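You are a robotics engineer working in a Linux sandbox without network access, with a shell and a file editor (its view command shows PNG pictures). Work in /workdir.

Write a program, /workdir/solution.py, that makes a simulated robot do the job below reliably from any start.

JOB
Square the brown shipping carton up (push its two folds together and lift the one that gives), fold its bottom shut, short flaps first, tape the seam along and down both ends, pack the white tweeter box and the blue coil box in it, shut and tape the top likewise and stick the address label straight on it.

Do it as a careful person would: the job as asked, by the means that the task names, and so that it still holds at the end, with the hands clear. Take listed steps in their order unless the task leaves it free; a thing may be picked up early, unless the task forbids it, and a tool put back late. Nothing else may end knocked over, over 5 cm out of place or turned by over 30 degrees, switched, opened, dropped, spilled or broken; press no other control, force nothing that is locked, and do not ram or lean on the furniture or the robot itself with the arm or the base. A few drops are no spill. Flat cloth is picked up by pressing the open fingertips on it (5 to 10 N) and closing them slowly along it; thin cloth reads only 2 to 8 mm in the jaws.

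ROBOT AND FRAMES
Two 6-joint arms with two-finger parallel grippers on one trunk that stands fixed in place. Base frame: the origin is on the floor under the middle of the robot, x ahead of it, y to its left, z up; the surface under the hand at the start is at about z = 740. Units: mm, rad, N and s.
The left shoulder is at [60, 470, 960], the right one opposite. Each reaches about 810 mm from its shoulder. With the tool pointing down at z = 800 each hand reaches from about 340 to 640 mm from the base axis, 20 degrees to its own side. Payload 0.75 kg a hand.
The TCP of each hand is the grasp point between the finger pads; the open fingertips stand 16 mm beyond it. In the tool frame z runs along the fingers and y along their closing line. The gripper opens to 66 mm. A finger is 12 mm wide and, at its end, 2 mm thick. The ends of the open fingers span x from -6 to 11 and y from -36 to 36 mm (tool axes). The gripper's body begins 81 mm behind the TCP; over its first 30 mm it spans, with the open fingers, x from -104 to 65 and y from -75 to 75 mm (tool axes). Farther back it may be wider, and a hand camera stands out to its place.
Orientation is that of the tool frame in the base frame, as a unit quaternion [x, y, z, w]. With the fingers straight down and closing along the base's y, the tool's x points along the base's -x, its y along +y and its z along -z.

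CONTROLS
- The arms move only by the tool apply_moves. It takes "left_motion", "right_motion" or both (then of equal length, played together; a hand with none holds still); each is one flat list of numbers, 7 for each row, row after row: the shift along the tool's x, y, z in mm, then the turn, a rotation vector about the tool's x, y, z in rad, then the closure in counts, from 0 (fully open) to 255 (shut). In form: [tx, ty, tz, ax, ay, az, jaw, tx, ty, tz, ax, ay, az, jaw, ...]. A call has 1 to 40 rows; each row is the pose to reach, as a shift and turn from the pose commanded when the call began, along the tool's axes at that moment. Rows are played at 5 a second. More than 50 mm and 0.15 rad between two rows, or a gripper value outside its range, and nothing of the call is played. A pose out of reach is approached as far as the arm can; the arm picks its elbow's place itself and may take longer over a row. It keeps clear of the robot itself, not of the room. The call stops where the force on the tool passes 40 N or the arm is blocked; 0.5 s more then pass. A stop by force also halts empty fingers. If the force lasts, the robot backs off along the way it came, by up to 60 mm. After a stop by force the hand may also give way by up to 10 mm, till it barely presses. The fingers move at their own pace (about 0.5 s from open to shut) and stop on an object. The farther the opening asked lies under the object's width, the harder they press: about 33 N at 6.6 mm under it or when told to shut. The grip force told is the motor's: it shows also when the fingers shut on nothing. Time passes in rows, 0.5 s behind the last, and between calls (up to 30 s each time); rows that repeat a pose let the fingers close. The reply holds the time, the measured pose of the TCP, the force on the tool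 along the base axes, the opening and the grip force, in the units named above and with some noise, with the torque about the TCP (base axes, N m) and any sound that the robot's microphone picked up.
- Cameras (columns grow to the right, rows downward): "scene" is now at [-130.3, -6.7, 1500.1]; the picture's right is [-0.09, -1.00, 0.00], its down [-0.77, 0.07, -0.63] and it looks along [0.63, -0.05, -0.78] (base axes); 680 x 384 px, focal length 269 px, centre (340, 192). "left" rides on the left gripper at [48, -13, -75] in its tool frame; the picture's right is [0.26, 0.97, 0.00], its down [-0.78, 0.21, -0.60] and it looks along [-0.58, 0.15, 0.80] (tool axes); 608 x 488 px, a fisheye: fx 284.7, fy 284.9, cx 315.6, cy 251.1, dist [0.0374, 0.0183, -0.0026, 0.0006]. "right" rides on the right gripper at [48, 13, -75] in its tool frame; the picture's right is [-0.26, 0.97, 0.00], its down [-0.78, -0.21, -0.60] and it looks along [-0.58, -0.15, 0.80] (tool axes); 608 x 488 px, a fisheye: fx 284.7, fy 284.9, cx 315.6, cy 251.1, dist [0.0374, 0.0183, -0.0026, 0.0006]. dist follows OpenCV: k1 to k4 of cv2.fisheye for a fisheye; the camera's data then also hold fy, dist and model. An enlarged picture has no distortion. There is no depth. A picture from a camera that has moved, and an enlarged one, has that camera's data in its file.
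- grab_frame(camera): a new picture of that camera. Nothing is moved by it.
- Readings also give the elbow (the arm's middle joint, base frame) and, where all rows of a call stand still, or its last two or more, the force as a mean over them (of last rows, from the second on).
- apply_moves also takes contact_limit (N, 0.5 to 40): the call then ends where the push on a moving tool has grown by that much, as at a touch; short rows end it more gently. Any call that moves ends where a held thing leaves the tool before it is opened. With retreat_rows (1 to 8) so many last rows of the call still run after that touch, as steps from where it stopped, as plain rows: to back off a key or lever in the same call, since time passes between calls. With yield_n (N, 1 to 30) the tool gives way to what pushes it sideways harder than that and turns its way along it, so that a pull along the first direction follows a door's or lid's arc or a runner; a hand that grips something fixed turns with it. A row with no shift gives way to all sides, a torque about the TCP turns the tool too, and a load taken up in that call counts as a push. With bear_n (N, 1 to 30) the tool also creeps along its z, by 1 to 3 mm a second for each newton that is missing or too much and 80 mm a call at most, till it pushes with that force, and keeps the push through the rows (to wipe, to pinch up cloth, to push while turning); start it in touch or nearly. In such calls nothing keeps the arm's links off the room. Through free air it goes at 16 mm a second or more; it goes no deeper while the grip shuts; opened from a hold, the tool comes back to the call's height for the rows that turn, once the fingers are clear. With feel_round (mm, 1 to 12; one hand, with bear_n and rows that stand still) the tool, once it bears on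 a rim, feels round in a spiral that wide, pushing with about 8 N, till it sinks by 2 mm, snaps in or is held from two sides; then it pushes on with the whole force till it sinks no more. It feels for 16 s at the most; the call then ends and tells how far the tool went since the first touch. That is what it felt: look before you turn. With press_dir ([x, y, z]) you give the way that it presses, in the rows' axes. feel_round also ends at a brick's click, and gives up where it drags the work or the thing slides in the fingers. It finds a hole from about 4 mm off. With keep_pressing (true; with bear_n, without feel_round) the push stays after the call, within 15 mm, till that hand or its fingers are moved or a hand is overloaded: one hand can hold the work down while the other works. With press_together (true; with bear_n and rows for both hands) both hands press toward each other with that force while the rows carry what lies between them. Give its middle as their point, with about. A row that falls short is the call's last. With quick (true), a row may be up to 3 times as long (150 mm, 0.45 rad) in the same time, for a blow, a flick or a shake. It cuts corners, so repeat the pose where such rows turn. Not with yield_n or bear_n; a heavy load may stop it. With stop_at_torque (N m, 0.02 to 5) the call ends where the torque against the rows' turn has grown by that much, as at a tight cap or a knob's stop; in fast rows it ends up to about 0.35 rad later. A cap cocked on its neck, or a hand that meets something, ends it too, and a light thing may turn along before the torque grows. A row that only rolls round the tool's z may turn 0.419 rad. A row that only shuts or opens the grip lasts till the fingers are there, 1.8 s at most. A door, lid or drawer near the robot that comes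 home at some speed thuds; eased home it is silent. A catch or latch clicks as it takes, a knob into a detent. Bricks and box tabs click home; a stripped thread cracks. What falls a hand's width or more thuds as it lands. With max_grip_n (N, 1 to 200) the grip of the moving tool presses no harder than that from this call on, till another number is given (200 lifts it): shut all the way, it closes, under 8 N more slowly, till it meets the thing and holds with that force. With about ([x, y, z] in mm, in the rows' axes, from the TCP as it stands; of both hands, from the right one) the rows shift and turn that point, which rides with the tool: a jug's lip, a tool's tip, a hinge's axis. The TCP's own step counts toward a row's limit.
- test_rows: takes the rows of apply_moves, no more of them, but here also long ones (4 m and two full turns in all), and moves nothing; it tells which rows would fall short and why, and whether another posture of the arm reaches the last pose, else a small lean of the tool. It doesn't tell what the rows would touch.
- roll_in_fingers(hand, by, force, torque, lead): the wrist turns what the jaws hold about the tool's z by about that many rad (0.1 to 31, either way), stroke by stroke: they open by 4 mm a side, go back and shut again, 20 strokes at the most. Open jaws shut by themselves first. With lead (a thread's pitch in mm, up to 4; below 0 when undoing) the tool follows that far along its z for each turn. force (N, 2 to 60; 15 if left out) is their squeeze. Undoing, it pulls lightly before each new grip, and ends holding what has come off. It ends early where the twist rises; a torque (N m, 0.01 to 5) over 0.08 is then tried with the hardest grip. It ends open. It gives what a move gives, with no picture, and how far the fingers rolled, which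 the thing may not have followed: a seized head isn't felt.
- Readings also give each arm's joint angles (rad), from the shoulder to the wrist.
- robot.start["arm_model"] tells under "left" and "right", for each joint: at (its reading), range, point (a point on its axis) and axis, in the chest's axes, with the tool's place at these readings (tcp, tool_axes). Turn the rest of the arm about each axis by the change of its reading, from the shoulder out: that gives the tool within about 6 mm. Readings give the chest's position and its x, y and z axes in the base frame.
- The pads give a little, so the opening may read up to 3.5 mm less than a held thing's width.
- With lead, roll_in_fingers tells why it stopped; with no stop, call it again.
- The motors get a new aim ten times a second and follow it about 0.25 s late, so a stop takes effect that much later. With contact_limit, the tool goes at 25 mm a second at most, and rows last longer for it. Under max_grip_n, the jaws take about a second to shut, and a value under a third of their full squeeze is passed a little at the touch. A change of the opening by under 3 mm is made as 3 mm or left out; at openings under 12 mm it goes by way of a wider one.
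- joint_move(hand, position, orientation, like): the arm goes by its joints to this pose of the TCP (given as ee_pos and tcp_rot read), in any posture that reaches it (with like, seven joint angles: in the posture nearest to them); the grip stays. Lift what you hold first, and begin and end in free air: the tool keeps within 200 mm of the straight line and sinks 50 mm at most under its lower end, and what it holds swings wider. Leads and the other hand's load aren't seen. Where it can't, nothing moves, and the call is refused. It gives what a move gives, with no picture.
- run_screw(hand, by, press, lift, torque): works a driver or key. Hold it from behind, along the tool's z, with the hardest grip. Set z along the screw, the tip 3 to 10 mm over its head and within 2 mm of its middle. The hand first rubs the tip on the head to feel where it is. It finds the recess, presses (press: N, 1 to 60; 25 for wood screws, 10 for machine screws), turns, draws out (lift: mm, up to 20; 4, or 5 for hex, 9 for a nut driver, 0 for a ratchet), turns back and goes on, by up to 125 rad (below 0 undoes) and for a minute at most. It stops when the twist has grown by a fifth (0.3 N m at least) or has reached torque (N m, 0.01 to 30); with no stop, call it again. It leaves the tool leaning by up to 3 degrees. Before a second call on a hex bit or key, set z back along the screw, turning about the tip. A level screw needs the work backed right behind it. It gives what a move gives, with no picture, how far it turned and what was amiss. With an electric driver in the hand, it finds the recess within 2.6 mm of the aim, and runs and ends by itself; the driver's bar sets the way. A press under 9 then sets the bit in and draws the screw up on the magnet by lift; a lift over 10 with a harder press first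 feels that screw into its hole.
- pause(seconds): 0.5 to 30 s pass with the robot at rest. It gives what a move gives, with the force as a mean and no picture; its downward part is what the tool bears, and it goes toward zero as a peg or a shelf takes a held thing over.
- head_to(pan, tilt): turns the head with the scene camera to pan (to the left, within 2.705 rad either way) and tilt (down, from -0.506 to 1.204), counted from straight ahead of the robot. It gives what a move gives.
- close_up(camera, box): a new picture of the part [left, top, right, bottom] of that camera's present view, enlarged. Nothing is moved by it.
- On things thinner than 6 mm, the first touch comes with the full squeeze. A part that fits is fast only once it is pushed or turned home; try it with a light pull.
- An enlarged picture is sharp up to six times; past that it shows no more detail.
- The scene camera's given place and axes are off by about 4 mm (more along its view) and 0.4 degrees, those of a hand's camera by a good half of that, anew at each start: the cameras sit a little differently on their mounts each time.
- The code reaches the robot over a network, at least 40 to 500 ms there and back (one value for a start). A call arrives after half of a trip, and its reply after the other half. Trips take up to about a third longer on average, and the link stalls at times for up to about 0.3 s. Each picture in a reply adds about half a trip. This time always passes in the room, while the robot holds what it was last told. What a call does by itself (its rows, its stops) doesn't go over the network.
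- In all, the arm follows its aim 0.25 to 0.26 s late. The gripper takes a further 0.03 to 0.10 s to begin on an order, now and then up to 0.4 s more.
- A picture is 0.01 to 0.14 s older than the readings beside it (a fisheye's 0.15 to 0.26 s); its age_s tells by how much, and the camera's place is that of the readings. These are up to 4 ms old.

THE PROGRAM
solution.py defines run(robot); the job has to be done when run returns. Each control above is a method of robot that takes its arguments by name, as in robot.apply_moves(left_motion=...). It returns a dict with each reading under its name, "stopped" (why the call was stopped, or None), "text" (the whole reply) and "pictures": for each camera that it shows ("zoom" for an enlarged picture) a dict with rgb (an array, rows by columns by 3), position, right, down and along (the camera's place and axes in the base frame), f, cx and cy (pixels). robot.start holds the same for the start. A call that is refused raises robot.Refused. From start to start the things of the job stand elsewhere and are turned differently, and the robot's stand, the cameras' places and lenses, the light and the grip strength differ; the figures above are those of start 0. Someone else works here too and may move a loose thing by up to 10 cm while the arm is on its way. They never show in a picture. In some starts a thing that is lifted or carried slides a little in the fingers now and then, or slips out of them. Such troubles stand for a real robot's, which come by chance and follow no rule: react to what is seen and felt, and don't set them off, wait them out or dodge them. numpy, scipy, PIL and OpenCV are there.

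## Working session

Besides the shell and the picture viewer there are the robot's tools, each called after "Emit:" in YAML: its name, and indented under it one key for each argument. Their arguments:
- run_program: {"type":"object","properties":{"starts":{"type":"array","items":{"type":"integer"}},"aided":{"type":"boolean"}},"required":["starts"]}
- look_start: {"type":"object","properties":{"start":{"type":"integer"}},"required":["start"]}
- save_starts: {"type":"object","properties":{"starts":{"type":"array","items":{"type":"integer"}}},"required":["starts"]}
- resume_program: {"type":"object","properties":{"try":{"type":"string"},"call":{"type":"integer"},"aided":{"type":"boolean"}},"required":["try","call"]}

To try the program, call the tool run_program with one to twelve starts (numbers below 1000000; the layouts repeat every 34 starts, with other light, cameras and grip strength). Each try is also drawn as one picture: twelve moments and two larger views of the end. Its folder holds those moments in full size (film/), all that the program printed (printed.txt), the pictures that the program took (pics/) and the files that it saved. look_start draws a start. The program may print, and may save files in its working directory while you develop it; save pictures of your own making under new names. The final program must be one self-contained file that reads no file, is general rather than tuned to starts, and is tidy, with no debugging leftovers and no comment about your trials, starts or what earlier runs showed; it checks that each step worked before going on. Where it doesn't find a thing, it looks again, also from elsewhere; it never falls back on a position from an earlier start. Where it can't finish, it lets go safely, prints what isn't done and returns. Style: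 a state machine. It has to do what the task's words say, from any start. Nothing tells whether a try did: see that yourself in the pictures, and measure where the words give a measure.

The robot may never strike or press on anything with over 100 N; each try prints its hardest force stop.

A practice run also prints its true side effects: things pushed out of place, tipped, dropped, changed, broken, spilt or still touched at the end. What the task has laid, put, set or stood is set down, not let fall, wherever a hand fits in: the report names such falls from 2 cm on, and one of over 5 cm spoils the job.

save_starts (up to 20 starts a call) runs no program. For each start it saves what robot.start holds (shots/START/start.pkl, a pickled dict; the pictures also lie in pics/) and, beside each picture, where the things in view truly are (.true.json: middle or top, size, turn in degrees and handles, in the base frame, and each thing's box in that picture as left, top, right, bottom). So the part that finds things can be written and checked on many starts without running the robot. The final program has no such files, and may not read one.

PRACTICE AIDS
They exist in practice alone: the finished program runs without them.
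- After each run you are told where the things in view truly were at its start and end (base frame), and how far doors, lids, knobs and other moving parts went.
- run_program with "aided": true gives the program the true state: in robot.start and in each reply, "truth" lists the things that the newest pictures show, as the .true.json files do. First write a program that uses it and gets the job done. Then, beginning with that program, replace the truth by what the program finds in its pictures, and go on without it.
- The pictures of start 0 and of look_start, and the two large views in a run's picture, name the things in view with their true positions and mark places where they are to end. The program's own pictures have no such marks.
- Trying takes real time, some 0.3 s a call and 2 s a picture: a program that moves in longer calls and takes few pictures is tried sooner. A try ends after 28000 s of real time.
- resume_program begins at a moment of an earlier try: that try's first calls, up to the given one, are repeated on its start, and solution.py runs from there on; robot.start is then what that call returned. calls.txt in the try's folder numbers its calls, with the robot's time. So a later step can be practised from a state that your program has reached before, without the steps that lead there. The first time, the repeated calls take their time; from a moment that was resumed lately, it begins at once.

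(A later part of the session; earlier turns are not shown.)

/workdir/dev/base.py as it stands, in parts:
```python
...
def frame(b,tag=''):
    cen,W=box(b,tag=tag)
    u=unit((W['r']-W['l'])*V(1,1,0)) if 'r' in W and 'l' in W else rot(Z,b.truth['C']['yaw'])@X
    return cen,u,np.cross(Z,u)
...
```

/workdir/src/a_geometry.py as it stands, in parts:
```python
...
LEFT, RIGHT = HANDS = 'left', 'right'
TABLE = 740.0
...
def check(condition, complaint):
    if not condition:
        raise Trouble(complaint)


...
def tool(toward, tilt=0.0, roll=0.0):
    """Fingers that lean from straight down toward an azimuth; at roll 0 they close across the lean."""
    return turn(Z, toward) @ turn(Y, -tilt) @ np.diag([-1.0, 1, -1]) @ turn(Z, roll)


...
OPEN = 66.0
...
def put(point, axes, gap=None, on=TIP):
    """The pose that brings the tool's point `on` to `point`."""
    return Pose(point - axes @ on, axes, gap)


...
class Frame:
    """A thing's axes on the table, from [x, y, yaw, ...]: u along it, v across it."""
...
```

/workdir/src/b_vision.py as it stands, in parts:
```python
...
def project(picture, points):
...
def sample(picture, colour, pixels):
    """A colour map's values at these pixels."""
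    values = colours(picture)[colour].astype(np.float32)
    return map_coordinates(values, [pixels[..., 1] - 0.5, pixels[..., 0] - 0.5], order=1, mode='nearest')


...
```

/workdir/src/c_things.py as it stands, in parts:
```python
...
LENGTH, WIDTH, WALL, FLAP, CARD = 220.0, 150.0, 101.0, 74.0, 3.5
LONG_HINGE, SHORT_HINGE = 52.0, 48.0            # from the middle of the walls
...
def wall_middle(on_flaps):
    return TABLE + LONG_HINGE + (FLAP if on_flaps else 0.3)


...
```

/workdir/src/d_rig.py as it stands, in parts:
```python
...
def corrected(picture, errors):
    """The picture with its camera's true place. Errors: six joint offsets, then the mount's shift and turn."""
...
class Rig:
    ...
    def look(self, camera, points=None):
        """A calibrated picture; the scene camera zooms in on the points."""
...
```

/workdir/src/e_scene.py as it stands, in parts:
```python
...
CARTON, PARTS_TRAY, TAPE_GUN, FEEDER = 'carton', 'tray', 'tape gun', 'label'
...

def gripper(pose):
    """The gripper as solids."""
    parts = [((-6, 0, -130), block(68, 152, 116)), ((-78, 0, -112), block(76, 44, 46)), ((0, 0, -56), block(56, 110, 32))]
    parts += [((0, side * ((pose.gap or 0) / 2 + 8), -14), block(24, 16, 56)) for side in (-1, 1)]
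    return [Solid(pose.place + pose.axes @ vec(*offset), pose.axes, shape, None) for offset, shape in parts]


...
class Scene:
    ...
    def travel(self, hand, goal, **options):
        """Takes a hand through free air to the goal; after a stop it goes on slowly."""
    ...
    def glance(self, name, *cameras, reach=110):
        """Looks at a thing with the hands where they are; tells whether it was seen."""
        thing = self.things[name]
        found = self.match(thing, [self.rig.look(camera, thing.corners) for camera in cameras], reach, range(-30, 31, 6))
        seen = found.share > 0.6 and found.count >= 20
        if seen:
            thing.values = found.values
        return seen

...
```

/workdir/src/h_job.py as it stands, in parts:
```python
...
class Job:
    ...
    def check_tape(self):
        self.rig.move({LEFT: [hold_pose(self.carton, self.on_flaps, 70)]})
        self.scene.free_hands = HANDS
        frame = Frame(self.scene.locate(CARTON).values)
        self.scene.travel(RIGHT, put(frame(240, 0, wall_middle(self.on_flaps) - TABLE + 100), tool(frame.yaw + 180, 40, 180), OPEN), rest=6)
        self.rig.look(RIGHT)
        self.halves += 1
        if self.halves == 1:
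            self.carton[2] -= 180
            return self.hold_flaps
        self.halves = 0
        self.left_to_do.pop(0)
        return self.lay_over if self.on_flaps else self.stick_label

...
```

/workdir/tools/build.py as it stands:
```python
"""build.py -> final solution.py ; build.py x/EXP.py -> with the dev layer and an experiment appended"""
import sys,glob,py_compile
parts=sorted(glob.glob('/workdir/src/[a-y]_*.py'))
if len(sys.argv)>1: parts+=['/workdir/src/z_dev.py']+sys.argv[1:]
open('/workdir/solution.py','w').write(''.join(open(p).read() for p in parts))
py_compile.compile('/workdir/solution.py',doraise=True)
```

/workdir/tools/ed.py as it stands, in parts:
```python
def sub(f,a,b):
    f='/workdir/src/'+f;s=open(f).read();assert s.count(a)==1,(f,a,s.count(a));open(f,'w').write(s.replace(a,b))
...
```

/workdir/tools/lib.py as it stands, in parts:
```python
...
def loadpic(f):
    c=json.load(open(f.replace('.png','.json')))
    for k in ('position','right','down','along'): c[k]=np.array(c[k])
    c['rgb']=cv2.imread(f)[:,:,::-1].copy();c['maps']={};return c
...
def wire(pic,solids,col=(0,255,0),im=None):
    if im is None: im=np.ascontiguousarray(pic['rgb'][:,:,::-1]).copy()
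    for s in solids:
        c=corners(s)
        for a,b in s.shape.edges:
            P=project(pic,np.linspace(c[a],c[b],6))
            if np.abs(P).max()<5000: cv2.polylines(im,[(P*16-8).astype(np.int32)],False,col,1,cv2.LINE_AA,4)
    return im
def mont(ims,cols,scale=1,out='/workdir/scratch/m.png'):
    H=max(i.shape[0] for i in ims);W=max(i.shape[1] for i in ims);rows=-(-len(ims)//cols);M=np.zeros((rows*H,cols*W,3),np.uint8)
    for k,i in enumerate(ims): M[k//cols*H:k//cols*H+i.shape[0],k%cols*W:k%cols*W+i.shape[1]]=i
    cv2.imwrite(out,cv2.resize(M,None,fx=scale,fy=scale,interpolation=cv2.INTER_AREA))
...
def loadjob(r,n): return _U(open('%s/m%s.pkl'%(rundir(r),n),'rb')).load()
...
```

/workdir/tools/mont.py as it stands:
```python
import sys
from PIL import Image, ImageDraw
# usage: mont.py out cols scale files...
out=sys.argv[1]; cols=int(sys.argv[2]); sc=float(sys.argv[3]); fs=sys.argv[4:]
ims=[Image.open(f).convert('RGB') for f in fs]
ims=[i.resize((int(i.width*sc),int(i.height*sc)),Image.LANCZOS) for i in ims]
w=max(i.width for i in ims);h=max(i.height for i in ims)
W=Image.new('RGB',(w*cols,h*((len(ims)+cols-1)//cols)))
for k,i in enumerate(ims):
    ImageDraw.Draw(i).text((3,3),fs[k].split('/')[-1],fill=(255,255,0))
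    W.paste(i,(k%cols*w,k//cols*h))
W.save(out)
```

```bash
cd /workdir; cat src/f_plans.py src/g_planner.py
```

```text
# ---------------------------------------------------------------- plans
# A plan gives each hand its poses, the first of them in free air. A carton's u points to the right.

def joined(*plans):
    return {hand: [pose for plan in plans for pose in plan.get(hand, [])] for hand in HANDS if any(hand in p for p in plans)}


def part(plan, first, last=None):
    return {hand: poses[first:last] for hand, poses in plan.items()}


def offset(plan, shifts):
    return {hand: [shifted(pose, shifts.get(hand, 0)) for pose in poses] for hand, poses in plan.items()}


def rim_plan(start, goal, tilt, roll):
    """The left hand takes the tray by its left rim and slides it to the goal."""
    side = 90 * round((90 - start[2]) / 90)

    def grip(values, up, gap):
        out = heading(values[2] + side) * (TRAY[side % 180 // 90] / 2 - 4)
        return put(at(values, TABLE + up) + out, tool(values[2] + side + 180, tilt, roll), gap)

    return {LEFT: [grip(start, 90, 17), grip(start, 25, 17), grip(start, 7, 17), grip(goal, 7, 0), grip(goal, 90, 17)]}


def drag_plan(start, goal, tilt, roll):
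    """Shut fingertips press on the flat carton and slide it: the right ones, and to turn it the left ones too."""
    path = [Frame(start + (goal - start) * share) for share in np.linspace(0, 1, 7)]
    points = {RIGHT: vec(0, 0)}
    if abs(goal[2] - start[2]) > 5:
        near = min((vec(*point) for point in itertools.product((-160, -80, 0, 80, 160), (-95, 0, 95))),
                   key=lambda point: max(norm(frame(*point) - SHOULDER[LEFT]) + 5 * max(250 - frame(*point)[0], 0) for frame in path))
        points = {LEFT: near, RIGHT: near - unit(near) * 180}
    stations = [(path[0], 90), (path[0], 22), *((frame, 12) for frame in path), (path[-1], 90)]
    return {hand: [put(frame(*point, up), tool(-60, tilt, roll) if hand == LEFT else tool(70, 25, roll), 0)
                   for frame, up in stations] for hand, point in points.items()}


def opened(flat, shear):
    """The values of the lying tube that the flat carton opens into."""
    return vec(*Frame(flat)(-75)[:2], flat[2], shear)


def fold_pad(frame, along, up):
    """The open right hand, with the edge of its outer pad at this point of the lying carton's midline."""
    return put(frame(along, 0, up), turn(frame.v, 14) @ tool(frame.yaw + 90), OPEN, vec(0, -33, 16))


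def on_arc(frame, shear, push, up=0.0):
    """The pad at the rising fold, pushing toward the other one."""
    return fold_pad(frame, LENGTH / 2 + 2 + WIDTH * cos(shear) - push, 3 + WIDTH * sin(shear) + up)


def square_plan(flat, swing, tilt):
    """The left fingertips come down behind the left fold, and the right pad beside the right one, to raise it."""
    frame = Frame(opened(flat, 0))
    axes = flush(frame.yaw + swing, tilt, frame.u)
    return {LEFT: [put(frame(-LENGTH / 2 - back, 0, up), axes, 0) for back, up in ((25, 90), (9, 9), (7, 0), (7, 0))],
            RIGHT: [fold_pad(frame, 270, 90), fold_pad(frame, 270, 9), on_arc(frame, 60, 5), on_arc(frame, 132, 3)]}


def raise_plan(lying, goal, on_flaps, tilt):
    """The right hand takes the lying tube by its upper long flap, turns that end up, and stands it at the goal."""
    start, end = Frame(lying), Frame(goal)

    def pinch(across, up, gap):
        return put(start(WIDTH * cos(lying[3]) / 2, across, WIDTH + 3 + up), tool(start.yaw + 90, tilt, -90), gap)

    def hang(up, lean):
        return put(end(0, WIDTH / 2, wall_middle(on_flaps) - TABLE + 88 + up), tool(end.yaw + 90, lean, -90), 0)

    held = pinch(-92, 22, 0)
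    lifted = shifted(held, Z * (hang(75, 0).place[2] - held.place[2]) * 0.75)
    return {RIGHT: [pinch(-135, 70, OPEN), pinch(-143, 0, OPEN), pinch(-88, 0, OPEN), held,
                    between(lifted, hang(75, -8), 0.3), hang(75, -8), hang(40, -5), hang(0, -5), hang(90, 0)]}


def short_flap_plan(carton, on_flaps, tilt):
    """Each hand's inner finger folds a short flap in; then the fingers close over flap and wall to crease it."""
    frame, hinge = Frame(carton), wall_middle(on_flaps) - TABLE + SHORT_HINGE
    stations = [(-25, 120, OPEN), (-16, 56, OPEN)]
    stations += [(54 * sin(a) - 2 * cos(a), 54 * cos(a) + 2 * sin(a), OPEN) for a in (*range(0, 121, 15), 130)]
    stations += [(26, -36, 30), (16, -36, 20), (42, -30, OPEN), (50, 10, OPEN), (45, 110, OPEN)]
    plan = {}
    for hand, side, lean in ((LEFT, -1, tilt), (RIGHT, 1, 12)):
        axes = turn(frame.u, 12) @ tool(frame.yaw + 90 + 90 * side, lean, 90 * side)
        inner = -np.sign(axes[:, 1] @ frame.u) * side
        plan[hand] = [put(frame(side * (LENGTH / 2 - inward), 15, hinge + up), axes, gap, TIP + Y * inner * gap / 2)
                      for inward, up, gap in stations]
    return plan


def hold_pose(carton, on_flaps, up, along=-78.0, across=0.0, gap=48):
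    """The left hand over the long flaps."""
    frame = Frame(carton)
    return put(frame(along, across, wall_middle(on_flaps) - TABLE + LONG_HINGE + up), tool(frame.yaw, 40, 180), gap)


def long_flap_plan(carton, on_flaps):
    """The left hand folds the near long flap and the right hand the far one, opposite each other."""
    frame, hinge = Frame(carton), wall_middle(on_flaps) - TABLE + LONG_HINGE
    stations = [(106, 115), (106, 58), (84, 58), (62, 56), (42, 50), (28, 34), (22, 15), (24, 0)]
    return {LEFT: [hold_pose(carton, on_flaps, up, -48, -across, 0) for across, up in stations],
            RIGHT: [put(frame(-62, across, hinge + up), tool(frame.yaw + 180, 30, 180), 0) for across, up in stations]}


def carry_plan(start, goal, up, lean, swing, roll):
    """Both hands' shut tips squeeze the standing carton and slide it from start to goal. The tools lean off their
    walls, and swing by so much at most toward an easy azimuth."""
    side = 90 * round((-72 - (start[2] + goal[2]) / 2) / 90)
    stations = [(start, 195, 24), (start, up, 14)]
    stations += [(start + (goal - start) * gone, up, 0) for gone in np.linspace(0, 1, 7)]
    stations += [(goal, up, 16), (goal, 195, 24)]
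    plan = {LEFT: [], RIGHT: []}
    for values, height, gap in stations:
        for hand, inward, easy in ((LEFT, values[2] + side, -75), (RIGHT, values[2] + side + 180, 120)):
            point = at(values, TABLE + height) - heading(inward) * ((WIDTH if side % 180 else LENGTH) / 2 + CARD + gap)
            swung = np.clip(wrap(easy - inward), -swing, swing)
            axes = flush(inward + swung, np.degrees(np.arcsin(sin(lean) / cos(swung))), heading(inward))
            plan[hand].append(put(point, axes @ turn(Z, roll), 0))
    return plan


def tip_plan(carton, lying, lean, first, roll):
    """Both hands squeeze the short walls near the robot, and lay the carton over on its far wall. The tools turn
    along about its length, from the angle `first`."""
    start, end = Frame(carton), Frame(lying)
    top = wall_middle(True) - TABLE

    def pair(angle, gap, up):
        share = min(angle / 60, 1)
        foot = start(0, WIDTH / 2 + 1) * (1 - share) + end(0, -top) * share
        frame = Frame([*foot[:2], start.yaw + (end.yaw - start.yaw) * share])
        across, height = -137 * cos(angle) + (top + 6) * sin(angle), 137 * sin(angle) + (top + 6) * cos(angle)
        return {hand: put(frame(side * (LENGTH / 2 + CARD + gap), across, height + up),
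                          turn(frame.u, first - 60 * share) @ tool(frame.yaw + 90 + 90 * side, lean, roll), 0)
                for hand, side in ((LEFT, -1), (RIGHT, 1))}

    poses = [pair(0, 24, 70), pair(0, 14, 0), pair(0, 0, 0), *(pair(a, 0, 9) for a in (5, 15, 30, 45, 60)),
             *(pair(a, 0, 0) for a in (65, 75, 90)), pair(90, 16, 0), pair(90, 24, 60)]
    return {hand: [both[hand] for both in poses] for hand in HANDS}


def gun_plan(values):
    """The right hand takes the gun by its handle, and raises it about its roller till it hangs in line."""
    frame = Frame(values)
    arc = [Pose(frame(245 - 245 * cos(rise) + 26 * sin(rise), 0, 245 * sin(rise) + 26 * cos(rise)), tool(frame.yaw, tilt), 0)
           for rise, tilt in ((0, 0), (15, 0), (30, 5), (40, 20), (48, 43), (62, 28))]
    return {RIGHT: [shifted(arc[0], Z * 90, OPEN), shifted(arc[0], 0, OPEN), *arc[1:], shifted(arc[-1], Z * 40),
                    Pose(vec(430, -560, 1130), tool(frame.yaw, 10), 0)]}


def roller_plan(carton, on_flaps, held, stations):
    """The right hand with the gun; each station: the roller's place along the seam and over the top, the gun's lean."""
    frame, poses = Frame(carton), []
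    for along, up, lean in stations:
        x = -Z * cos(lean) - frame.u * sin(lean)
        axes = np.stack([x, np.cross(frame.v, x), frame.v], 1) @ held.axes.T
        poses.append(put(frame(along, 0, wall_middle(on_flaps) - TABLE + LONG_HINGE + 1.5 + up), axes, 0, held.place))
    return {RIGHT: poses}


def pack_plan(name, values, carton, floor, tilt, side):
    """The right hand takes a box across its width, and sets it down in the middle of the carton."""
    frame, grip = Frame(carton), BOXES[name][2] - 20
    take, leave = tool(values[2] + side, tilt), tool(frame.yaw + 90, tilt)
    over = wall_middle(False) + LONG_HINGE + FLAP + grip + 32
    return {RIGHT: [*(put(at(values, TRAY_FLOOR + grip + up), take, OPEN) for up in (75, 0)),
                    *(put(at(values, z), take, 0) for z in (TRAY_FLOOR + grip + 40, over)),
                    *(put(at(frame(0, 20), z), leave, 0) for z in (over, floor + grip + 20, floor + grip))]}


def peel_plan(values, swing, roll):
    """The left hand pinches the label's free end and lifts it off the feeder."""
    frame = Frame(values)
    stations = [(-20, 90, 30), (-24, 12, 30), (0, 0, 30), (0, 0, 0), (-5, 20, 0), (-10, 60, 0), (-30, 140, 0)]
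    return {LEFT: [put(frame(along - 43, 0, FEEDER_TOP - TABLE + up), tool(frame.yaw + swing, 55, roll), gap)
                   for along, up, gap in stations]}


def label_spot(carton):
    return vec(*Frame(carton)(0, 30)[:2], carton[2])


def lay_plan(spot, swing, roll):
    """The left hand lays the label down from its far end on, lets go and draws back."""
    frame, top = Frame(spot), wall_middle(False) - TABLE + LONG_HINGE + 2
    stations = [(-15, 115, 0), (-15, 75, 0), (-27, 50, 0), (-37, 30, 0), (-41, 15, 0), (-43, 7, 0),
                (-43, 9, 10), (-52, 10, 10), (-65, 12, 10), (-80, 25, 10), (-90, 70, 10)]
    return {LEFT: [put(frame(along, 0, top + up), tool(frame.yaw + swing, 49, roll), gap) for along, up, gap in stations]}


def dab_pose(spot, along, up):
    """The half open right fingertips over the label."""
    frame = Frame(spot)
    return put(frame(along, 0, wall_middle(False) - TABLE + LONG_HINGE + 2 + up), tool(frame.yaw + 180, 25, 180), 46)


# ---------------------------------------------------------------- choosing spots and postures

PLENTY = 8.0
IN_LINE = Pose(vec(4, -37, 242), np.stack([Z, Y, -X], 1))     # the roller and the gun's axes, in the tool's axes
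ROLLER_WAY = [(80, 60, 35), (-20, 45, 25), (-20, 30, 22), (-20, -3, 22), (112, -3, 22), (120, 25, 45), (145, 5, 72),
              (140, -5, 72), (112, 0, 72), (112, -45, 72), (150, -45, 60), (235, -10, 35)]


def grid(*ranges):
    return [vec(*values) for values in itertools.product(*ranges)]


def nearest(spots, values):
    return sorted(spots, key=lambda spot: apart(spot, values))


FLAT_SPOTS = grid(range(330, 480, 20), range(-400, -230, 30), [0])
TURNING_SPOTS = grid((335, 360, 385), (-190, -220, -250), [0])


def body(carton):
    """The standing carton as one solid."""
    return placed(carton, TABLE, [((0, 0, 90), block(LENGTH + 2 * CARD, WIDTH + 2 * CARD, 180), None)])


class Planner:
    """Chooses where the work is done and how the hands are held. Ratings count degrees, or steps of 2 mm."""

    def __init__(self, scene):
        self.scene = scene

    def spare(self, plan, *but):
        """The least room along a plan: for the joints, and between the hands and all but the named things."""
        points = np.vstack([hull(pose) for poses in plan.values() for pose in filled(poses)])
        return min(ease(plan), clearance(points, self.scene.obstacles(*but)) / 2)

    def free(self, solids, *but):
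        """The room between these solids and the robot, or all but the named things."""
        others, points = self.scene.obstacles(*but), skeleton(solids)
        return min(clearance(points, others), clearance(skeleton(others), solids), points[:, 0].min() - PLATFORM[0]) / 2

    def suit(self, planner, options, *but):
        """The plan in which each hand has the option that suits it; with its rating."""
        plans = [planner(*option) for option in options]
        rated = {hand: best((plan[hand] for plan in plans), lambda poses: self.spare({hand: poses}, *but)) for hand in plans[0]}
        return min(rating for rating, _ in rated.values()), {hand: poses for hand, (_, poses) in rated.items()}

    def sliding(self, start, goal):
        options = itertools.product((15, 22), (90, -90))
        return self.suit(functools.partial(rim_plan, start, goal), options, PARTS_TRAY, *BOXES)

    def dragging(self, start, goal):
        return self.suit(functools.partial(drag_plan, start, goal), itertools.product((33, 42), (90, -90)), CARTON)

    def squaring(self, flat):
        return self.suit(functools.partial(square_plan, flat), itertools.product((0, 20, 35), (35, 41)), CARTON)

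    def raising(self, lying, goal, on_flaps):
        return self.suit(functools.partial(raise_plan, lying, goal, on_flaps), [(50,), (42,)], CARTON)

    def short_flaps(self, carton, on_flaps):
        return self.suit(functools.partial(short_flap_plan, carton, on_flaps), [(28,), (35,)], CARTON)

    def long_flaps(self, carton, on_flaps):
        return self.suit(functools.partial(long_flap_plan, carton, on_flaps), [()], CARTON)

    def carrying(self, start, goal, on_flaps):
        options = itertools.product((33, 44), (0, 30), (0, 180))
        return self.suit(functools.partial(carry_plan, start, goal, 120 if on_flaps else 85), options, CARTON)

    def tipping(self, carton, lying):
        options = itertools.product((33, 38), (45, 30, 15, 5), (90, -90))
        return self.suit(functools.partial(tip_plan, carton, lying), options, CARTON)

    def arming(self, values):
        return self.suit(functools.partial(gun_plan, values), [()], TAPE_GUN)

    def packing(self, name, values, carton, floor):
        options = itertools.product((20, 15), (90, -90))
        return self.suit(functools.partial(pack_plan, name, values, carton, floor), options, CARTON, PARTS_TRAY, *BOXES)

    def labelling(self, values, carton):
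        """The swing and roll that suit both for peeling the label and for laying it."""
        def rating(option):
            return min(self.spare(peel_plan(values, *option), FEEDER), ease(lay_plan(label_spot(carton), *option)))

        return best(itertools.product((0, -10, 10, -20), (90, -90)), rating, 5)

    def stands(self, carton):
        """The room for the standing carton; it may overhang the table a little."""
        return min(self.free(body(carton), CARTON), (carton[0] - self.scene.front - 35) / 2)

    def tray_room(self, start, goal):
        def ratings():
            extent = skeleton(tray(goal))
            yield min(self.scene.left + 45 - extent[:, 1].max(), extent[:, 0].min() - self.scene.front + 45) / 2
            for share in (1, 0.66, 0.33):
                yield self.free(tray(start + (goal - start) * share), PARTS_TRAY, *BOXES) * 2
            yield self.sliding(start, goal)[0]

        return least(ratings())

    def tray_away(self, start):
        """The spot farthest to the left that the tray can be slid to."""
        far = 15 - skeleton(tray(start))[:, 1].min()
        spots = [start + vec(x, y, 0) for y in np.arange(far, 20, -12) for x in (0, -20)]
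        rating, spot = best(spots, lambda goal: self.tray_room(start, goal), 6)
        return spot if rating > 0 else start

    def flat_room(self, flat):
        """The room to square the flat carton at this spot, and to take it up from there."""
        def ratings():
            yield (flat[0] - self.scene.front - 70) / 2
            yield self.free(flat_carton(flat), CARTON)
            yield self.free(lying_carton(opened(flat, 134)), CARTON)
            yield max(ease(part(raise_plan(opened(flat, 90), flat, True, tilt), 0, 4)) for tilt in (50, 42))
            yield self.squaring(flat)[0]

        return least(ratings())

    def flat_spot(self, flat):
        spots = grid(range(330, 480, 20), range(-420, -280, 20), (-110, -100, -90, -80, -70))
        return choose(nearest(spots, flat), self.flat_room, 'square the carton')

    def work_room(self, carton, on_flaps):
        """The room to fold and tape the carton at this spot."""
        def ratings():
            yield self.stands(carton)
            yield self.long_flaps(carton, on_flaps)[0]
            yield self.short_flaps(carton, on_flaps)[0]
            for pivot in (turn(Y, -2), turn(Y, 8)):
                yield ease(roller_plan(carton, on_flaps, Pose(pivot @ IN_LINE.place, pivot @ IN_LINE.axes), ROLLER_WAY))

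        return least(ratings())

    def work_spot(self, on_flaps):
        spots = nearest(grid(range(312, 400, 12), range(-220, -130, 10), (-92, -99)), vec(345, -185, -92))
        return choose(spots, lambda spot: self.work_room(spot, on_flaps), 'fold and tape the carton')

    def stroke(self, start, goal, spots, model, planner):
        """Where the carton's next move ends: at the goal, else turned as far as can be, else nearer to the goal."""
        def ratings(end):
            yield (end[0] - self.scene.front - 35) / 2
            for share in (1, 0.75, 0.5, 0.25):
                yield self.free(model(start + (end - start) * share), CARTON) * 2 + leeway
            yield planner(start, end)[0]

        turning, leeway = goal[2] - start[2], max(0, 6 - self.free(model(start), CARTON) * 2)
        ends = [goal] if abs(turning) < 90 else []
        ends += [vec(*spot[:2], start[2] + np.sign(turning) * angle) for angle in range(90, -1, -15) if angle < abs(turning)
                 for spot in nearest(spots, goal)]
        return choose((end for end in ends if apart(end, start) > 8), lambda end: least(ratings(end)), 'move the carton', 4)

    def lying_spot(self, carton):
        """Where the carton is laid over, to be taken up by its other end."""
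        def ratings(lying):
            yield (lying[0] - self.scene.front - 105) / 2
            yield self.free(lying_carton(lying, True), CARTON)
            yield ease(part(raise_plan(lying, carton, False, 50), 0, 4))
            yield self.tipping(carton, lying)[0]

        spots = grid(range(340, 460, 20), range(-240, -150, 20), (-90, -100), [90])
        return choose(nearest(spots, carton + vec(60, 0, 0)), lambda spot: least(ratings(spot)), 'lay the carton over', 4)

    def pack_spot(self):
        return vec(max(345, self.scene.front + 60), -290, -90)

    def tray_near(self, start, carton):
        """The nearest spot for the tray at which the right hand can take the boxes that are left."""
        def ratings(goal):
            for name in set(BOXES) & set(self.scene.things):
                rating, plan = self.packing(name, self.scene.things[name].values + goal - start, carton, TABLE)
                yield min(rating, clearance(np.vstack([hull(pose) for pose in filled(plan[RIGHT][:4])]), body(carton)) / 2)
            if goal is not start:
                yield self.tray_room(start, goal)

        spots = nearest([start + vec(x, y, 0) for y in range(-240, 100, 15) for x in (0, -20)], start)
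        return choose([start, *spots], lambda goal: least(ratings(goal)), 'take the boxes', 4)
```

```bash
cd /workdir; ls runs/091_start27/pics | tail -30; cat tools/last.sh; cat tools/lg.sh; ls x; python3 tools/mont.py scratch/m.png 3 1 runs/091_start27/pics/327_right.png runs/091_start27/pics/431_right.png runs/091_start27/pics/429_zoom.png
```

```text
398_zoom.json
398_zoom.png
399_right.json
399_right.png
400_zoom.json
400_zoom.png
406_zoom.json
406_zoom.png
407_right.json
407_right.png
410_zoom.json
410_zoom.png
411_right.json
411_right.png
413_zoom.json
413_zoom.png
414_right.json
414_right.png
417_zoom.json
417_zoom.png
418_right.json
418_right.png
420_zoom.json
420_zoom.png
421_right.json
421_right.png
429_zoom.json
429_zoom.png
431_right.json
431_right.png
#!/bin/bash
# montage of last n pictures of latest run: last.sh n cols scale [pattern]
cd /workdir; d=$(ls -d runs/* | tail -1); echo $d; python3 tools/mont.py scratch/m.png ${2:-3} ${3:-0.7} $(ls $d/pics/*${4}*.png | grep -v 000_ | tail -${1:-9})
#!/bin/bash
# lg.sh [run-glob] [from-regex] : log of the latest (or given) run
cd /workdir; d=$(ls -d runs/${1:-}* | tail -1); echo $d; sed -n "/${2:-.}/,\$p" $d/log.txt
a.py
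c1.py
d1.py
full.py
```

View /workdir/scratch/m.png

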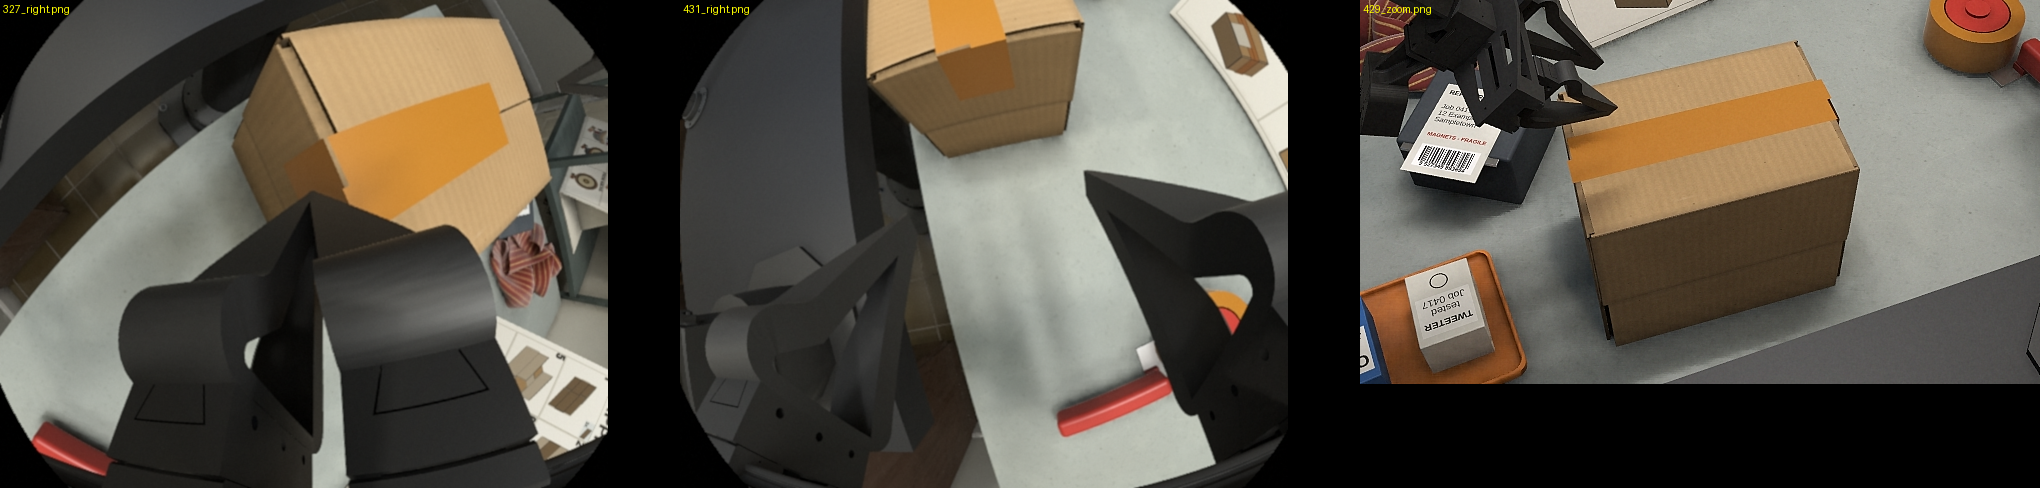

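```bash
cd /workdir; cat tools/lib.py; tools/lg.sh "" "STATE check_tape" | tail -60; cat runs/091_start27/pics/431_right.json | head -30; cat x/a.py
```

```text
"""dev helper: from lib import * gives the program's names plus drawing aids"""
import glob as _g,pickle,json,time,sys,os
for _f in sorted(_g.glob('/workdir/src/[a-y]_*.py')): exec(compile(open(_f).read(),_f,'exec'),globals())
np.set_printoptions(precision=1,suppress=True,linewidth=200)
def loadpic(f):
    c=json.load(open(f.replace('.png','.json')))
    for k in ('position','right','down','along'): c[k]=np.array(c[k])
    c['rgb']=cv2.imread(f)[:,:,::-1].copy();c['maps']={};return c
def draw(pic,solids,col=(0,255,0),im=None):
    if im is None: im=np.ascontiguousarray(pic['rgb'][:,:,::-1]).copy()
    for p in outline(pic,solids,(),3).pixels: im[int(p[1]),int(p[0])]=col
    return im
def wire(pic,solids,col=(0,255,0),im=None):
    if im is None: im=np.ascontiguousarray(pic['rgb'][:,:,::-1]).copy()
    for s in solids:
        c=corners(s)
        for a,b in s.shape.edges:
            P=project(pic,np.linspace(c[a],c[b],6))
            if np.abs(P).max()<5000: cv2.polylines(im,[(P*16-8).astype(np.int32)],False,col,1,cv2.LINE_AA,4)
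    return im
def mont(ims,cols,scale=1,out='/workdir/scratch/m.png'):
    H=max(i.shape[0] for i in ims);W=max(i.shape[1] for i in ims);rows=-(-len(ims)//cols);M=np.zeros((rows*H,cols*W,3),np.uint8)
    for k,i in enumerate(ims): M[k//cols*H:k//cols*H+i.shape[0],k%cols*W:k%cols*W+i.shape[1]]=i
    cv2.imwrite(out,cv2.resize(M,None,fx=scale,fy=scale,interpolation=cv2.INTER_AREA))
def truth_of(s):
    T={}
    for c in ('scene','left','right'):
        for t in json.load(open(f'/workdir/shots/{s}/pics/000_{c}.true.json'))['things']: T[t['name'].replace('brown shipping carton','C').strip()]=t
    return T
def hits(pic,solids,others=(),reach=4,k=2,crop=True,pad=25):
    """contour points: green = edge found within 2px, red = not, blue = hidden"""
    L=outline(pic,solids,others,5);off,good,hid=edges_near(pic,L,reach)
    im=cv2.resize(np.ascontiguousarray(pic['rgb'][:,:,::-1]),None,fx=k,fy=k,interpolation=cv2.INTER_CUBIC)
    for p,n,o,g,h in zip(L.pixels,L.normals,off,good,hid):
        cv2.circle(im,tuple((p*k).astype(int)),1,(0,255,0) if g and abs(o)<2 else (0,255,255) if g else (255,0,0) if h else (0,0,255),-1)
    if crop and len(L.pixels):
        a=np.maximum(L.pixels.min(0)-pad,0).astype(int)*k;b=(L.pixels.max(0)+pad).astype(int)*k;im=im[a[1]:b[1],a[0]:b[0]]
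    return im
def truevals(T):
    V={}
    for k,nm in ((CARTON,'C'),(PARTS_TRAY,'orange parts tray'),('white','white tweeter box'),('blue','blue coil box'),(TAPE_GUN,'red tape gun'),(FEEDER,'address label')):
        if nm in T:
            c=vec(*T[nm]['centre']);y=T[nm]['yaw']
            if k==CARTON: c=c+75*heading(y)
            if k==TAPE_GUN: c=vec(*T[nm]['handles'][0])
            if k==FEEDER: y+=90
            V[k]=vec(c[0],c[1],y)
    return V
def models(): return {CARTON:flat_carton,PARTS_TRAY:tray,'white':functools.partial(box,'white'),'blue':functools.partial(box,'blue'),TAPE_GUN:lying_gun,FEEDER:feeder}
def fitin(im,W,H):
    s=min(W/im.shape[1],H/im.shape[0]);return cv2.resize(im,None,fx=s,fy=s,interpolation=cv2.INTER_AREA)
import types as _t
class _U(pickle.Unpickler):
    def persistent_load(s,k): return None if k=='ROBOT' else globals()[k]
def rundir(r): return sorted(_g.glob('/workdir/runs/%s*'%r))[-1]
def loadfit(r,n):
    thing,pics,others,f=_U(open('%s/fit%s.pkl'%(rundir(r),n),'rb')).load()
    for p in pics: p['rgb']=cv2.imdecode(p['rgb'],1)
    return thing,pics,others,f
def loadjob(r,n): return _U(open('%s/m%s.pkl'%(rundir(r),n),'rb')).load()
def why(hand,poses):
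    """what limits a path"""
    worst=(1e9,)
    for i,(a,b) in enumerate(zip(poses,poses[1:])):
        for p in filled([a,b]):
            q,w,pts=inverse(hand,p),wrist(hand,p),hull(p)
            c={**{'q%dlo'%(k+1):np.degrees(q-LOWEST)[k] for k in range(6)},**{'q%dhi'%(k+1):np.degrees(HIGHEST-q)[k] for k in range(6)},'rad':(np.hypot(w[0],w[1])-175)/3,'plat':(np.maximum(pts[:,0]-PLATFORM[0],pts[:,2]-PLATFORM[2]).min()-5)/3}
            k=min(c,key=c.get);worst=min(worst,(c[k],k,i))
    return '%3.0f %s@%d'%worst
LAY=pickle.load(open('/workdir/scratch/layouts.pkl','rb'))
def scene_of(n,away=True):
    V,edges=LAY[n];sc=Scene(None);sc.things.update({k:Thing(m,V[k]) for k,m in models().items()});sc.front,sc.left,sc.back=edges;pl=Planner(sc)
    if away:
        t=sc.things[PARTS_TRAY].values.copy();d=pl.tray_away(t)-t
        for k in (PARTS_TRAY,*BOXES): sc.things[k].values=sc.things[k].values+d
    return sc,pl
  m 280 l 382,-55,857 lag -2,-0,-2 g0 F-16,19,0 r 327,-303,860 lag 1,1,0 g0 F4,1,6
  m 281 l 383,-57,865 lag -1,-2,5 g0 F12,-14,-4
  m 282 l 381,-54,857 lag -2,1,-3 g0 F-16,18,-1
  adv 289 17.5 l 384,-67,857 lag 4,5,-3 r 332,-292,859 lag 2,-5,-1
  m 290 l 226,-132,864 lag 3,-1,4 g0 F4,-30,-2 r 446,-249,860 lag 0,-0,0 g0 F-18,-3,1
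  m 291 l 219,-127,935 lag 3,-0,0 g0 F1,3,-9 r 454,-253,937 lag 1,-1,2 g0 F-3,-0,-9
  see 292 carton 332,-192,-208,89,90,90,104,94 0.88/66 bb=90 bw=92 fb=90 lb=90 lw=88 rb=90 rw=88 C 290,-262,866 y-28 t90 I 326,-194,911
  see 293 carton 332,-192,-208,89,90,90,104,89 0.89/70 bb=90 bw=92 fb=90 lb=90 lw=88 rb=90 rw=88 C 290,-262,866 y-28 t90 I 326,-194,911
  m 294 l 381,-100,938 lag 1,1,3 g0 F4,-4,6
  m 295 r 284,-283,935 lag 0,-0,0 g0 F2,-2,6
  see 298 carton 333,-193,-208,89,90,90,105,92 0.87/182 bb=90 bw=92 fb=90 lb=90 lw=88 rb=90 rw=88 C 290,-262,866 y-28 t90 I 326,-194,911
  m 299 l 378,-113,863 lag 1,-1,3 g0 F3,-5,6 r 291,-275,860 lag 1,0,0 g0 F3,-1,7
  m 300 l 376,-113,859 lag -1,-1,-1 g0 F4,-3,5
  m 301 l 377,-112,860 lag 1,-0,-0 g0 F-0,-2,4
  adv 308 17.5 l 376,-121,859 lag 7,5,-1 r 297,-261,858 lag -1,-2,-2
  m 309 l 284,-149,862 lag 2,-1,2 g0 F8,-25,-5 r 442,-235,860 lag 0,-1,0 g0 F-17,-3,1
  m 310 l 276,-144,935 lag 2,1,0 g0 F-0,2,-8 r 449,-239,936 lag -0,-1,1 g0 F-3,-0,-8
  see 311 carton 363,-193,-118,88,90,90,105,98 0.92/89 bb=90 bw=92 fb=90 lb=90 lw=88 rb=90 rw=88 C 423,-233,866 y62 t90 I 356,-196,911
  see 312 carton 363,-193,-118,88,90,90,105,102 0.91/88 bb=90 bw=92 fb=90 lb=90 lw=88 rb=90 rw=88 C 423,-233,866 y62 t90 I 356,-196,911
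  m 313 l 427,-72,937 lag -0,-0,2 g0 F4,-4,6
  m 314 r 300,-315,935 lag 1,-1,-0 g0 F2,-1,8
  see 317 carton 363,-193,-118,88,90,91,105,104 0.77/252 bb=90 bw=92 fb=90 lb=90 lw=88 rb=90 rw=88 C 423,-233,866 y62 t90 I 356,-196,911
  m 318 l 424,-81,861 lag 1,-1,1 g0 F4,-3,7 r 303,-305,860 lag 0,0,-0 g0 F4,-1,8
  adv 325 17.5 l 422,-90,859 lag 8,6,-1 r 310,-293,858 lag -2,-2,-2
  m 326 l 352,-56,863 lag -0,-2,3 g0 F11,-19,-3 r 344,-305,861 lag 1,0,1 g0 F14,3,-8
  m 327 l 351,-46,935 lag -2,-0,-0 g0 F-2,0,-9 r 342,-315,935 lag -1,-1,0 g0 F-2,2,-10
  see 328 carton 347,-179,-93,89,90,91,105,101 1.00/136 bb=90 bw=92 fb=90 lb=90 lw=88 rb=90 rw=88 C 417,-188,866 y87 t90 I 341,-184,911
  m 329 r 300,-740,1040 lag -0,-0,-4 g0 F1,1,-8
  see 330 carton 347,-179,-93,89,90,91,105,104 1.00/109 bb=90 bw=92 fb=90 lb=90 lw=88 rb=90 rw=88 C 417,-188,866 y87 t90 I 341,-184,911
  m 331 l 351,-101,989 lag 0,0,1 g48 F-14,19,-4
  see 333 carton 347,-179,-93,89,90,91,105,101 0.82/121 bb=90 bw=92 fb=90 lb=90 lw=88 rb=90 rw=88 C 417,-188,866 y87 t90 I 341,-184,911
  m 334 l 352,-102,935 lag 1,-1,2 g48 F2,-4,6
  adv 343 27.0 l 353,-105,921 lag 2,-3,15
STATE take_gun 343 t=774
  see 344 tape g 383,-621,10 0.72/42 
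  m 345 r 385,-619,837 lag 2,2,-3 g66 F3,-2,5
  see 347 tape g 383,-622,10 0.65/55 
  see 348 carton 349,-182,-93,89,90,91,105,103 0.98/104 bb=90 bw=92 fb=90 lb=90 lw=88 rb=90 rw=88 C 419,-190,866 y87 t90 I 342,-187,911
  m 349 r 386,-619,749 lag 3,3,-1 g66 F3,-2,6
  m 350 r 386,-619,749 lag 3,3,-1 g22 F-1,0,8
  m 352 r 431,-564,1109 lag -1,-4,-6 g22 F-2,0,-15
STATE tape 352 t=796
  gun 354 0.53/46 in -15,-37,250 roller 492,-587,886 lean 13 side 12 centre err 9,2,-0 handle err 4,4,-1
  m 356 r 344,-236,1187 lag 1,-4,-4 g22 F-13,-7,-19
  gun 358 0.57/38 in -9,-38,247 roller 344,-165,967 lean 25 side -3 centre err 2,4,3 handle err 2,4,2
  m 359 r 341,-220,1173 lag 1,-4,-4 g22 F4,0,5
  gun 361 0.76/54 in -14,-40,248 roller 355,-163,947 lean 22 side 1 centre err 5,4,1 handle err 6,4,1
  m 363 r 320,-537,1026 lag -1,-0,-4 g22 F-9,11,-4
  gun 365 0.68/55 in -11,-56,248 roller 340,-332,910 lean 69 side 1 centre err 8,2,1 handle err 9,3,-1
  m 366 r 320,-534,1018 lag -1,-0,-4 g22 F2,-2,1
  gun 368 0.65/51 in -9,-55,248 roller 341,-321,915 lean 72 side -1 centre err 8,2,2 handle err 10,3,-1
  m 369 r 320,-524,1119 lag -2,-4,-4 g23 F-1,-0,-13
  m 371 r 388,-618,750 lag 5,3,-0 g22 F6,-2,8
  m 372 r 387,-618,749 lag 4,3,-1 g66 F2,-0,-1
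  m 373 r 384,-621,839 lag 1,1,-1 g66 F-1,1,-10
STATE check_tape 373 t=852
  m 374 l 353,-103,991 lag 0,1,3 g48 F-2,2,-8
  see 375 carton 349,-181,-93,89,90,91,105,105 0.88/92 bb=90 bw=92 fb=90 lb=90 lw=88 rb=90 rw=88 C 419,-190,866 y87 t90 I 343,-186,911
  m 376 r 338,-422,965 lag -0,-1,-1 g66 F11,-4,-2
STATE lay_over 377 t=0
{"position": [347.6, -446.8, 1070.4], "right": [0.9548, -0.2397, -0.1762], "down": [-0.2568, -0.963, -0.0814], "along": [-0.1502, 0.1229, -0.981], "f": 284.7, "cx": 315.6, "cy": 251.1, "fy": 284.9, "dist": [0.0374, 0.0183, -0.0026, 0.0006], "model": "fisheye", "age_s": 0.233}DEV.update(resume='087_start27/m168', stop=['lay_over'])
```

```bash
cd /workdir/tools; cat > ../scratch/t20.py <<'E'
import sys; sys.path.insert(0,'/workdir/tools')
from lib import *
job=loadjob('091',377)
p=loadpic('/workdir/runs/091_start27/pics/431_right.png')
axes=np.stack([p['right'],p['down'],p['along']],1)
p={**p,'camera':RIGHT,'given':(p['position'],axes),'joints':job.arms[RIGHT].joints}
p=corrected(p,job.arms[RIGHT].errors)
fr=Frame(job.carton);top=wall_middle(True)-TABLE+LONG_HINGE
im=wire(p,job.things[CARTON].solids)
for v in (-50,-25,-12,0,12,25,50):
    pts=np.array([fr(113.5,v,top-d) for d in range(0,90,5)])
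    print(v,(sample(p,'warm',project(p,pts))*100).round())
for v in (-50,-12,12,50):
    pts=np.array([fr(u,v,top) for u in range(0,111,10)])
    print(v,(sample(p,'warm',project(p,pts))*100).round())
mont([im[:244,150:450]],1,3)
E
python3 ../scratch/t20.py
```

```text
-50 [47. 53. 56. 58. 58. 59. 59. 58. 58. 58. 58. 60. 60. 59. 57. 58. 57. 57.]
-25 [52. 75. 81. 84. 82. 80. 80. 83. 81. 80. 79. 78. 73. 58. 58. 57. 57. 56.]
-12 [ 60. 108. 107. 106. 106. 103. 103. 103. 101. 103. 101.  99.  90.  62.  58.  57.  57.  58.]
0 [ 95. 116. 106. 106. 104. 103. 103. 100. 100. 100.  99.  99.  91.  63.  57.  57.  58.  57.]
12 [114. 120. 105. 104. 103. 104. 103. 101. 101. 100. 101.  99.  93.  63.  57.  57.  57.  57.]
25 [64. 48. 59. 59. 60. 60. 62. 62. 63. 63. 62. 62. 62. 59. 57. 57. 57. 57.]
50 [52. 46. 55. 56. 57. 57. 56. 57. 57. 57. 57. 57. 55. 56. 56. 57. 57. 56.]
-50 [49. 49. 49. 48. 48. 48. 48. 48. 48. 48. 48. 48.]
-12 [127. 127. 127. 127. 128. 128. 128. 123. 120. 118. 113. 100.]
12 [128. 127. 128. 128. 128. 127. 128. 128. 126. 122. 121. 117.]
50 [47. 46. 46. 47. 46. 46. 46. 47. 46. 46. 46. 44.]
```

View /workdir/scratch/m.png

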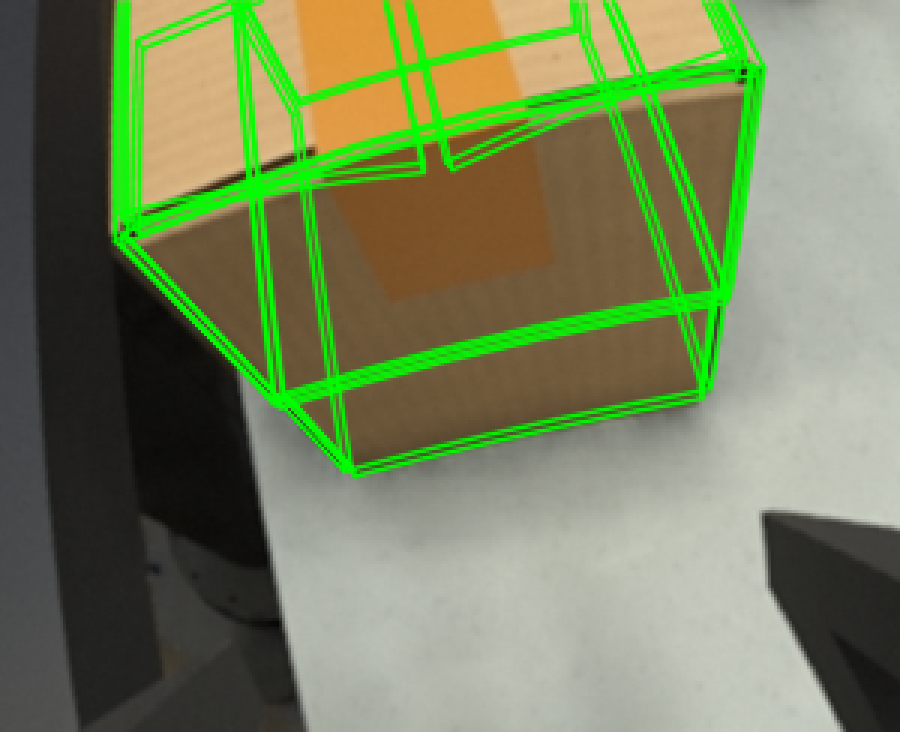

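```bash
cd /workdir/tools; cat ed.py; python3 - <<'E'
from ed import *
sub(J,'''        self.scene.travel(RIGHT, put(frame(240, 0, wall_middle(self.on_flaps) - TABLE + 100), tool(frame.yaw + 180, 40, 180), OPEN), rest=6)
        self.rig.look(RIGHT)
''','''        top = wall_middle(self.on_flaps) - TABLE + LONG_HINGE
        self.scene.travel(RIGHT, put(frame(215, 0, top + 75), tool(frame.yaw + 180, 5), OPEN), rest=6)
        picture = self.rig.look(RIGHT)
        check(taped(picture, [frame(along, 0, top) for along in range(0, 101, 10)], frame.v), 'the seam is not taped')
        check(taped(picture, [frame(LENGTH / 2 + CARD, 0, top - down) for down in range(15, 41, 5)], frame.v),
              'the tape does not run down the end')
''')
sub(E,'''def gripper(pose):''','''def taped(picture, line, across):
    """Whether tape covers both sides of a line on the carton: it is of a warmer colour than the card beside it."""
    def warmth(aside):
        return sample(picture, 'warm', project(picture, np.array(line) + across * aside))

    return all((warmth(side * 10) - np.minimum(warmth(-50), warmth(50)) > 0.22).mean() > 0.8 for side in (-1, 1))


def gripper(pose):''')
sub(E,'''            thing.values = found.values
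        return seen''','''            thing.values = np.r_[found.values[:4], np.minimum(found.values[4:], 90)]      # no flap goes past level
        return seen''')
E
cd ..; echo "DEV.update(resume='091_start27/m377', stop=['pack2'], trace=['lay_over'])" > x/a.py; python3 tools/build.py x/a.py; python3 tools/mock.py 27 | tail -5
```

```text
def sub(f,a,b):
    f='/workdir/src/'+f;s=open(f).read();assert s.count(a)==1,(f,a,s.count(a));open(f,'w').write(s.replace(a,b))
def cut(f,a,b,new):
    """replace from the start of a up to the start of b"""
    f='/workdir/src/'+f;s=open(f).read();assert s.count(a)==1,(f,a,s.count(a));i=s.index(a);j=s.index(b,i+1) if b else len(s);open(f,'w').write(s[:i]+new+s[j:])
A,B,C,D,E,P,G,J='a_geometry.py b_vision.py c_things.py d_rig.py e_scene.py f_plans.py g_planner.py h_job.py'.split()
survey 0 | make_room 6 | lay_out 16 | push_open 23 | overbend 37 | stand_up 45 | fold_short 57 | fold_long 67 | take_gun 80 | tape 85 | check_tape 96 | hold_flaps 99 | take_gun 126 | tape 131 | check_tape 142 | lay_over 145 | lay_over: there is no free way for the right hand
Not done: pack the boxes, shut the top, stick the label on, put the tray back.
calls 152
mock 27 calls 152 rows 2141 pics 3
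```

```bash
cd /workdir; cat tools/mock.py; ls scratch/mock* 2>/dev/null | head
```

```text
"""kinematic dry run of solution.py: python3 tools/mock.py START..."""
import sys,pickle,runpy,json,os,glob,numpy as np
from scipy.spatial.transform import Rotation as Rot
G=runpy.run_path('/workdir/solution.py');forward,inverse,Pose,HANDS=[G[k] for k in ('forward','inverse','Pose','HANDS')]
class Mock:
    mock=True
    class Refused(Exception): pass
    def __init__(s,n):
        s.number=n;s.start=pickle.load(open(f'/workdir/shots/{n}/start.pkl','rb'));s.st=dict(s.start);s.n=0;s.rows=0;s.pics=0;s.st['stopped']=None
    def out(s): s.n+=1;return dict(s.st)
    def apply_moves(s,**k):
        for h in HANDS:
            if h+'_motion' in k:
                r=np.array(k[h+'_motion']).reshape(-1,7);P=forward(h,np.delete(s.st[h+'_joint angles'],2));x=r[-1]
                assert len(r)<=40 and (r[:,6]>=0).all() and (r[:,6]<=255).all()
                assert np.linalg.norm(np.diff(np.vstack([[0]*3,r[:,:3]]),axis=0),axis=1).max()<50
                s.st[h+'_joint angles']=list(np.insert(inverse(h,Pose(P.place+P.axes@x[:3],P.axes@Rot.from_rotvec(x[3:6]).as_matrix())),2,0));s.st[h+'_finger_gap']=66*(1-x[6]/255)
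        s.rows+=len(r);return s.out()
    def joint_move(s,**k): return s.out()
    def pause(s,**k): return s.out()
    head_to=pause
    def grab_frame(s,**k): s.pics+=1;return s.out()
    def close_up(s,**k): r=s.grab_frame();r['pictures']={'zoom':r['pictures']['scene']};return r
os.chdir('/workdir/scratch')
for n in (sys.argv[1:] if sys.argv[1]!='all' else range(34)):
    m=Mock(int(n));G['run'](m);print('mock',n,'calls',m.n,'rows',m.rows,'pics',m.pics)
```

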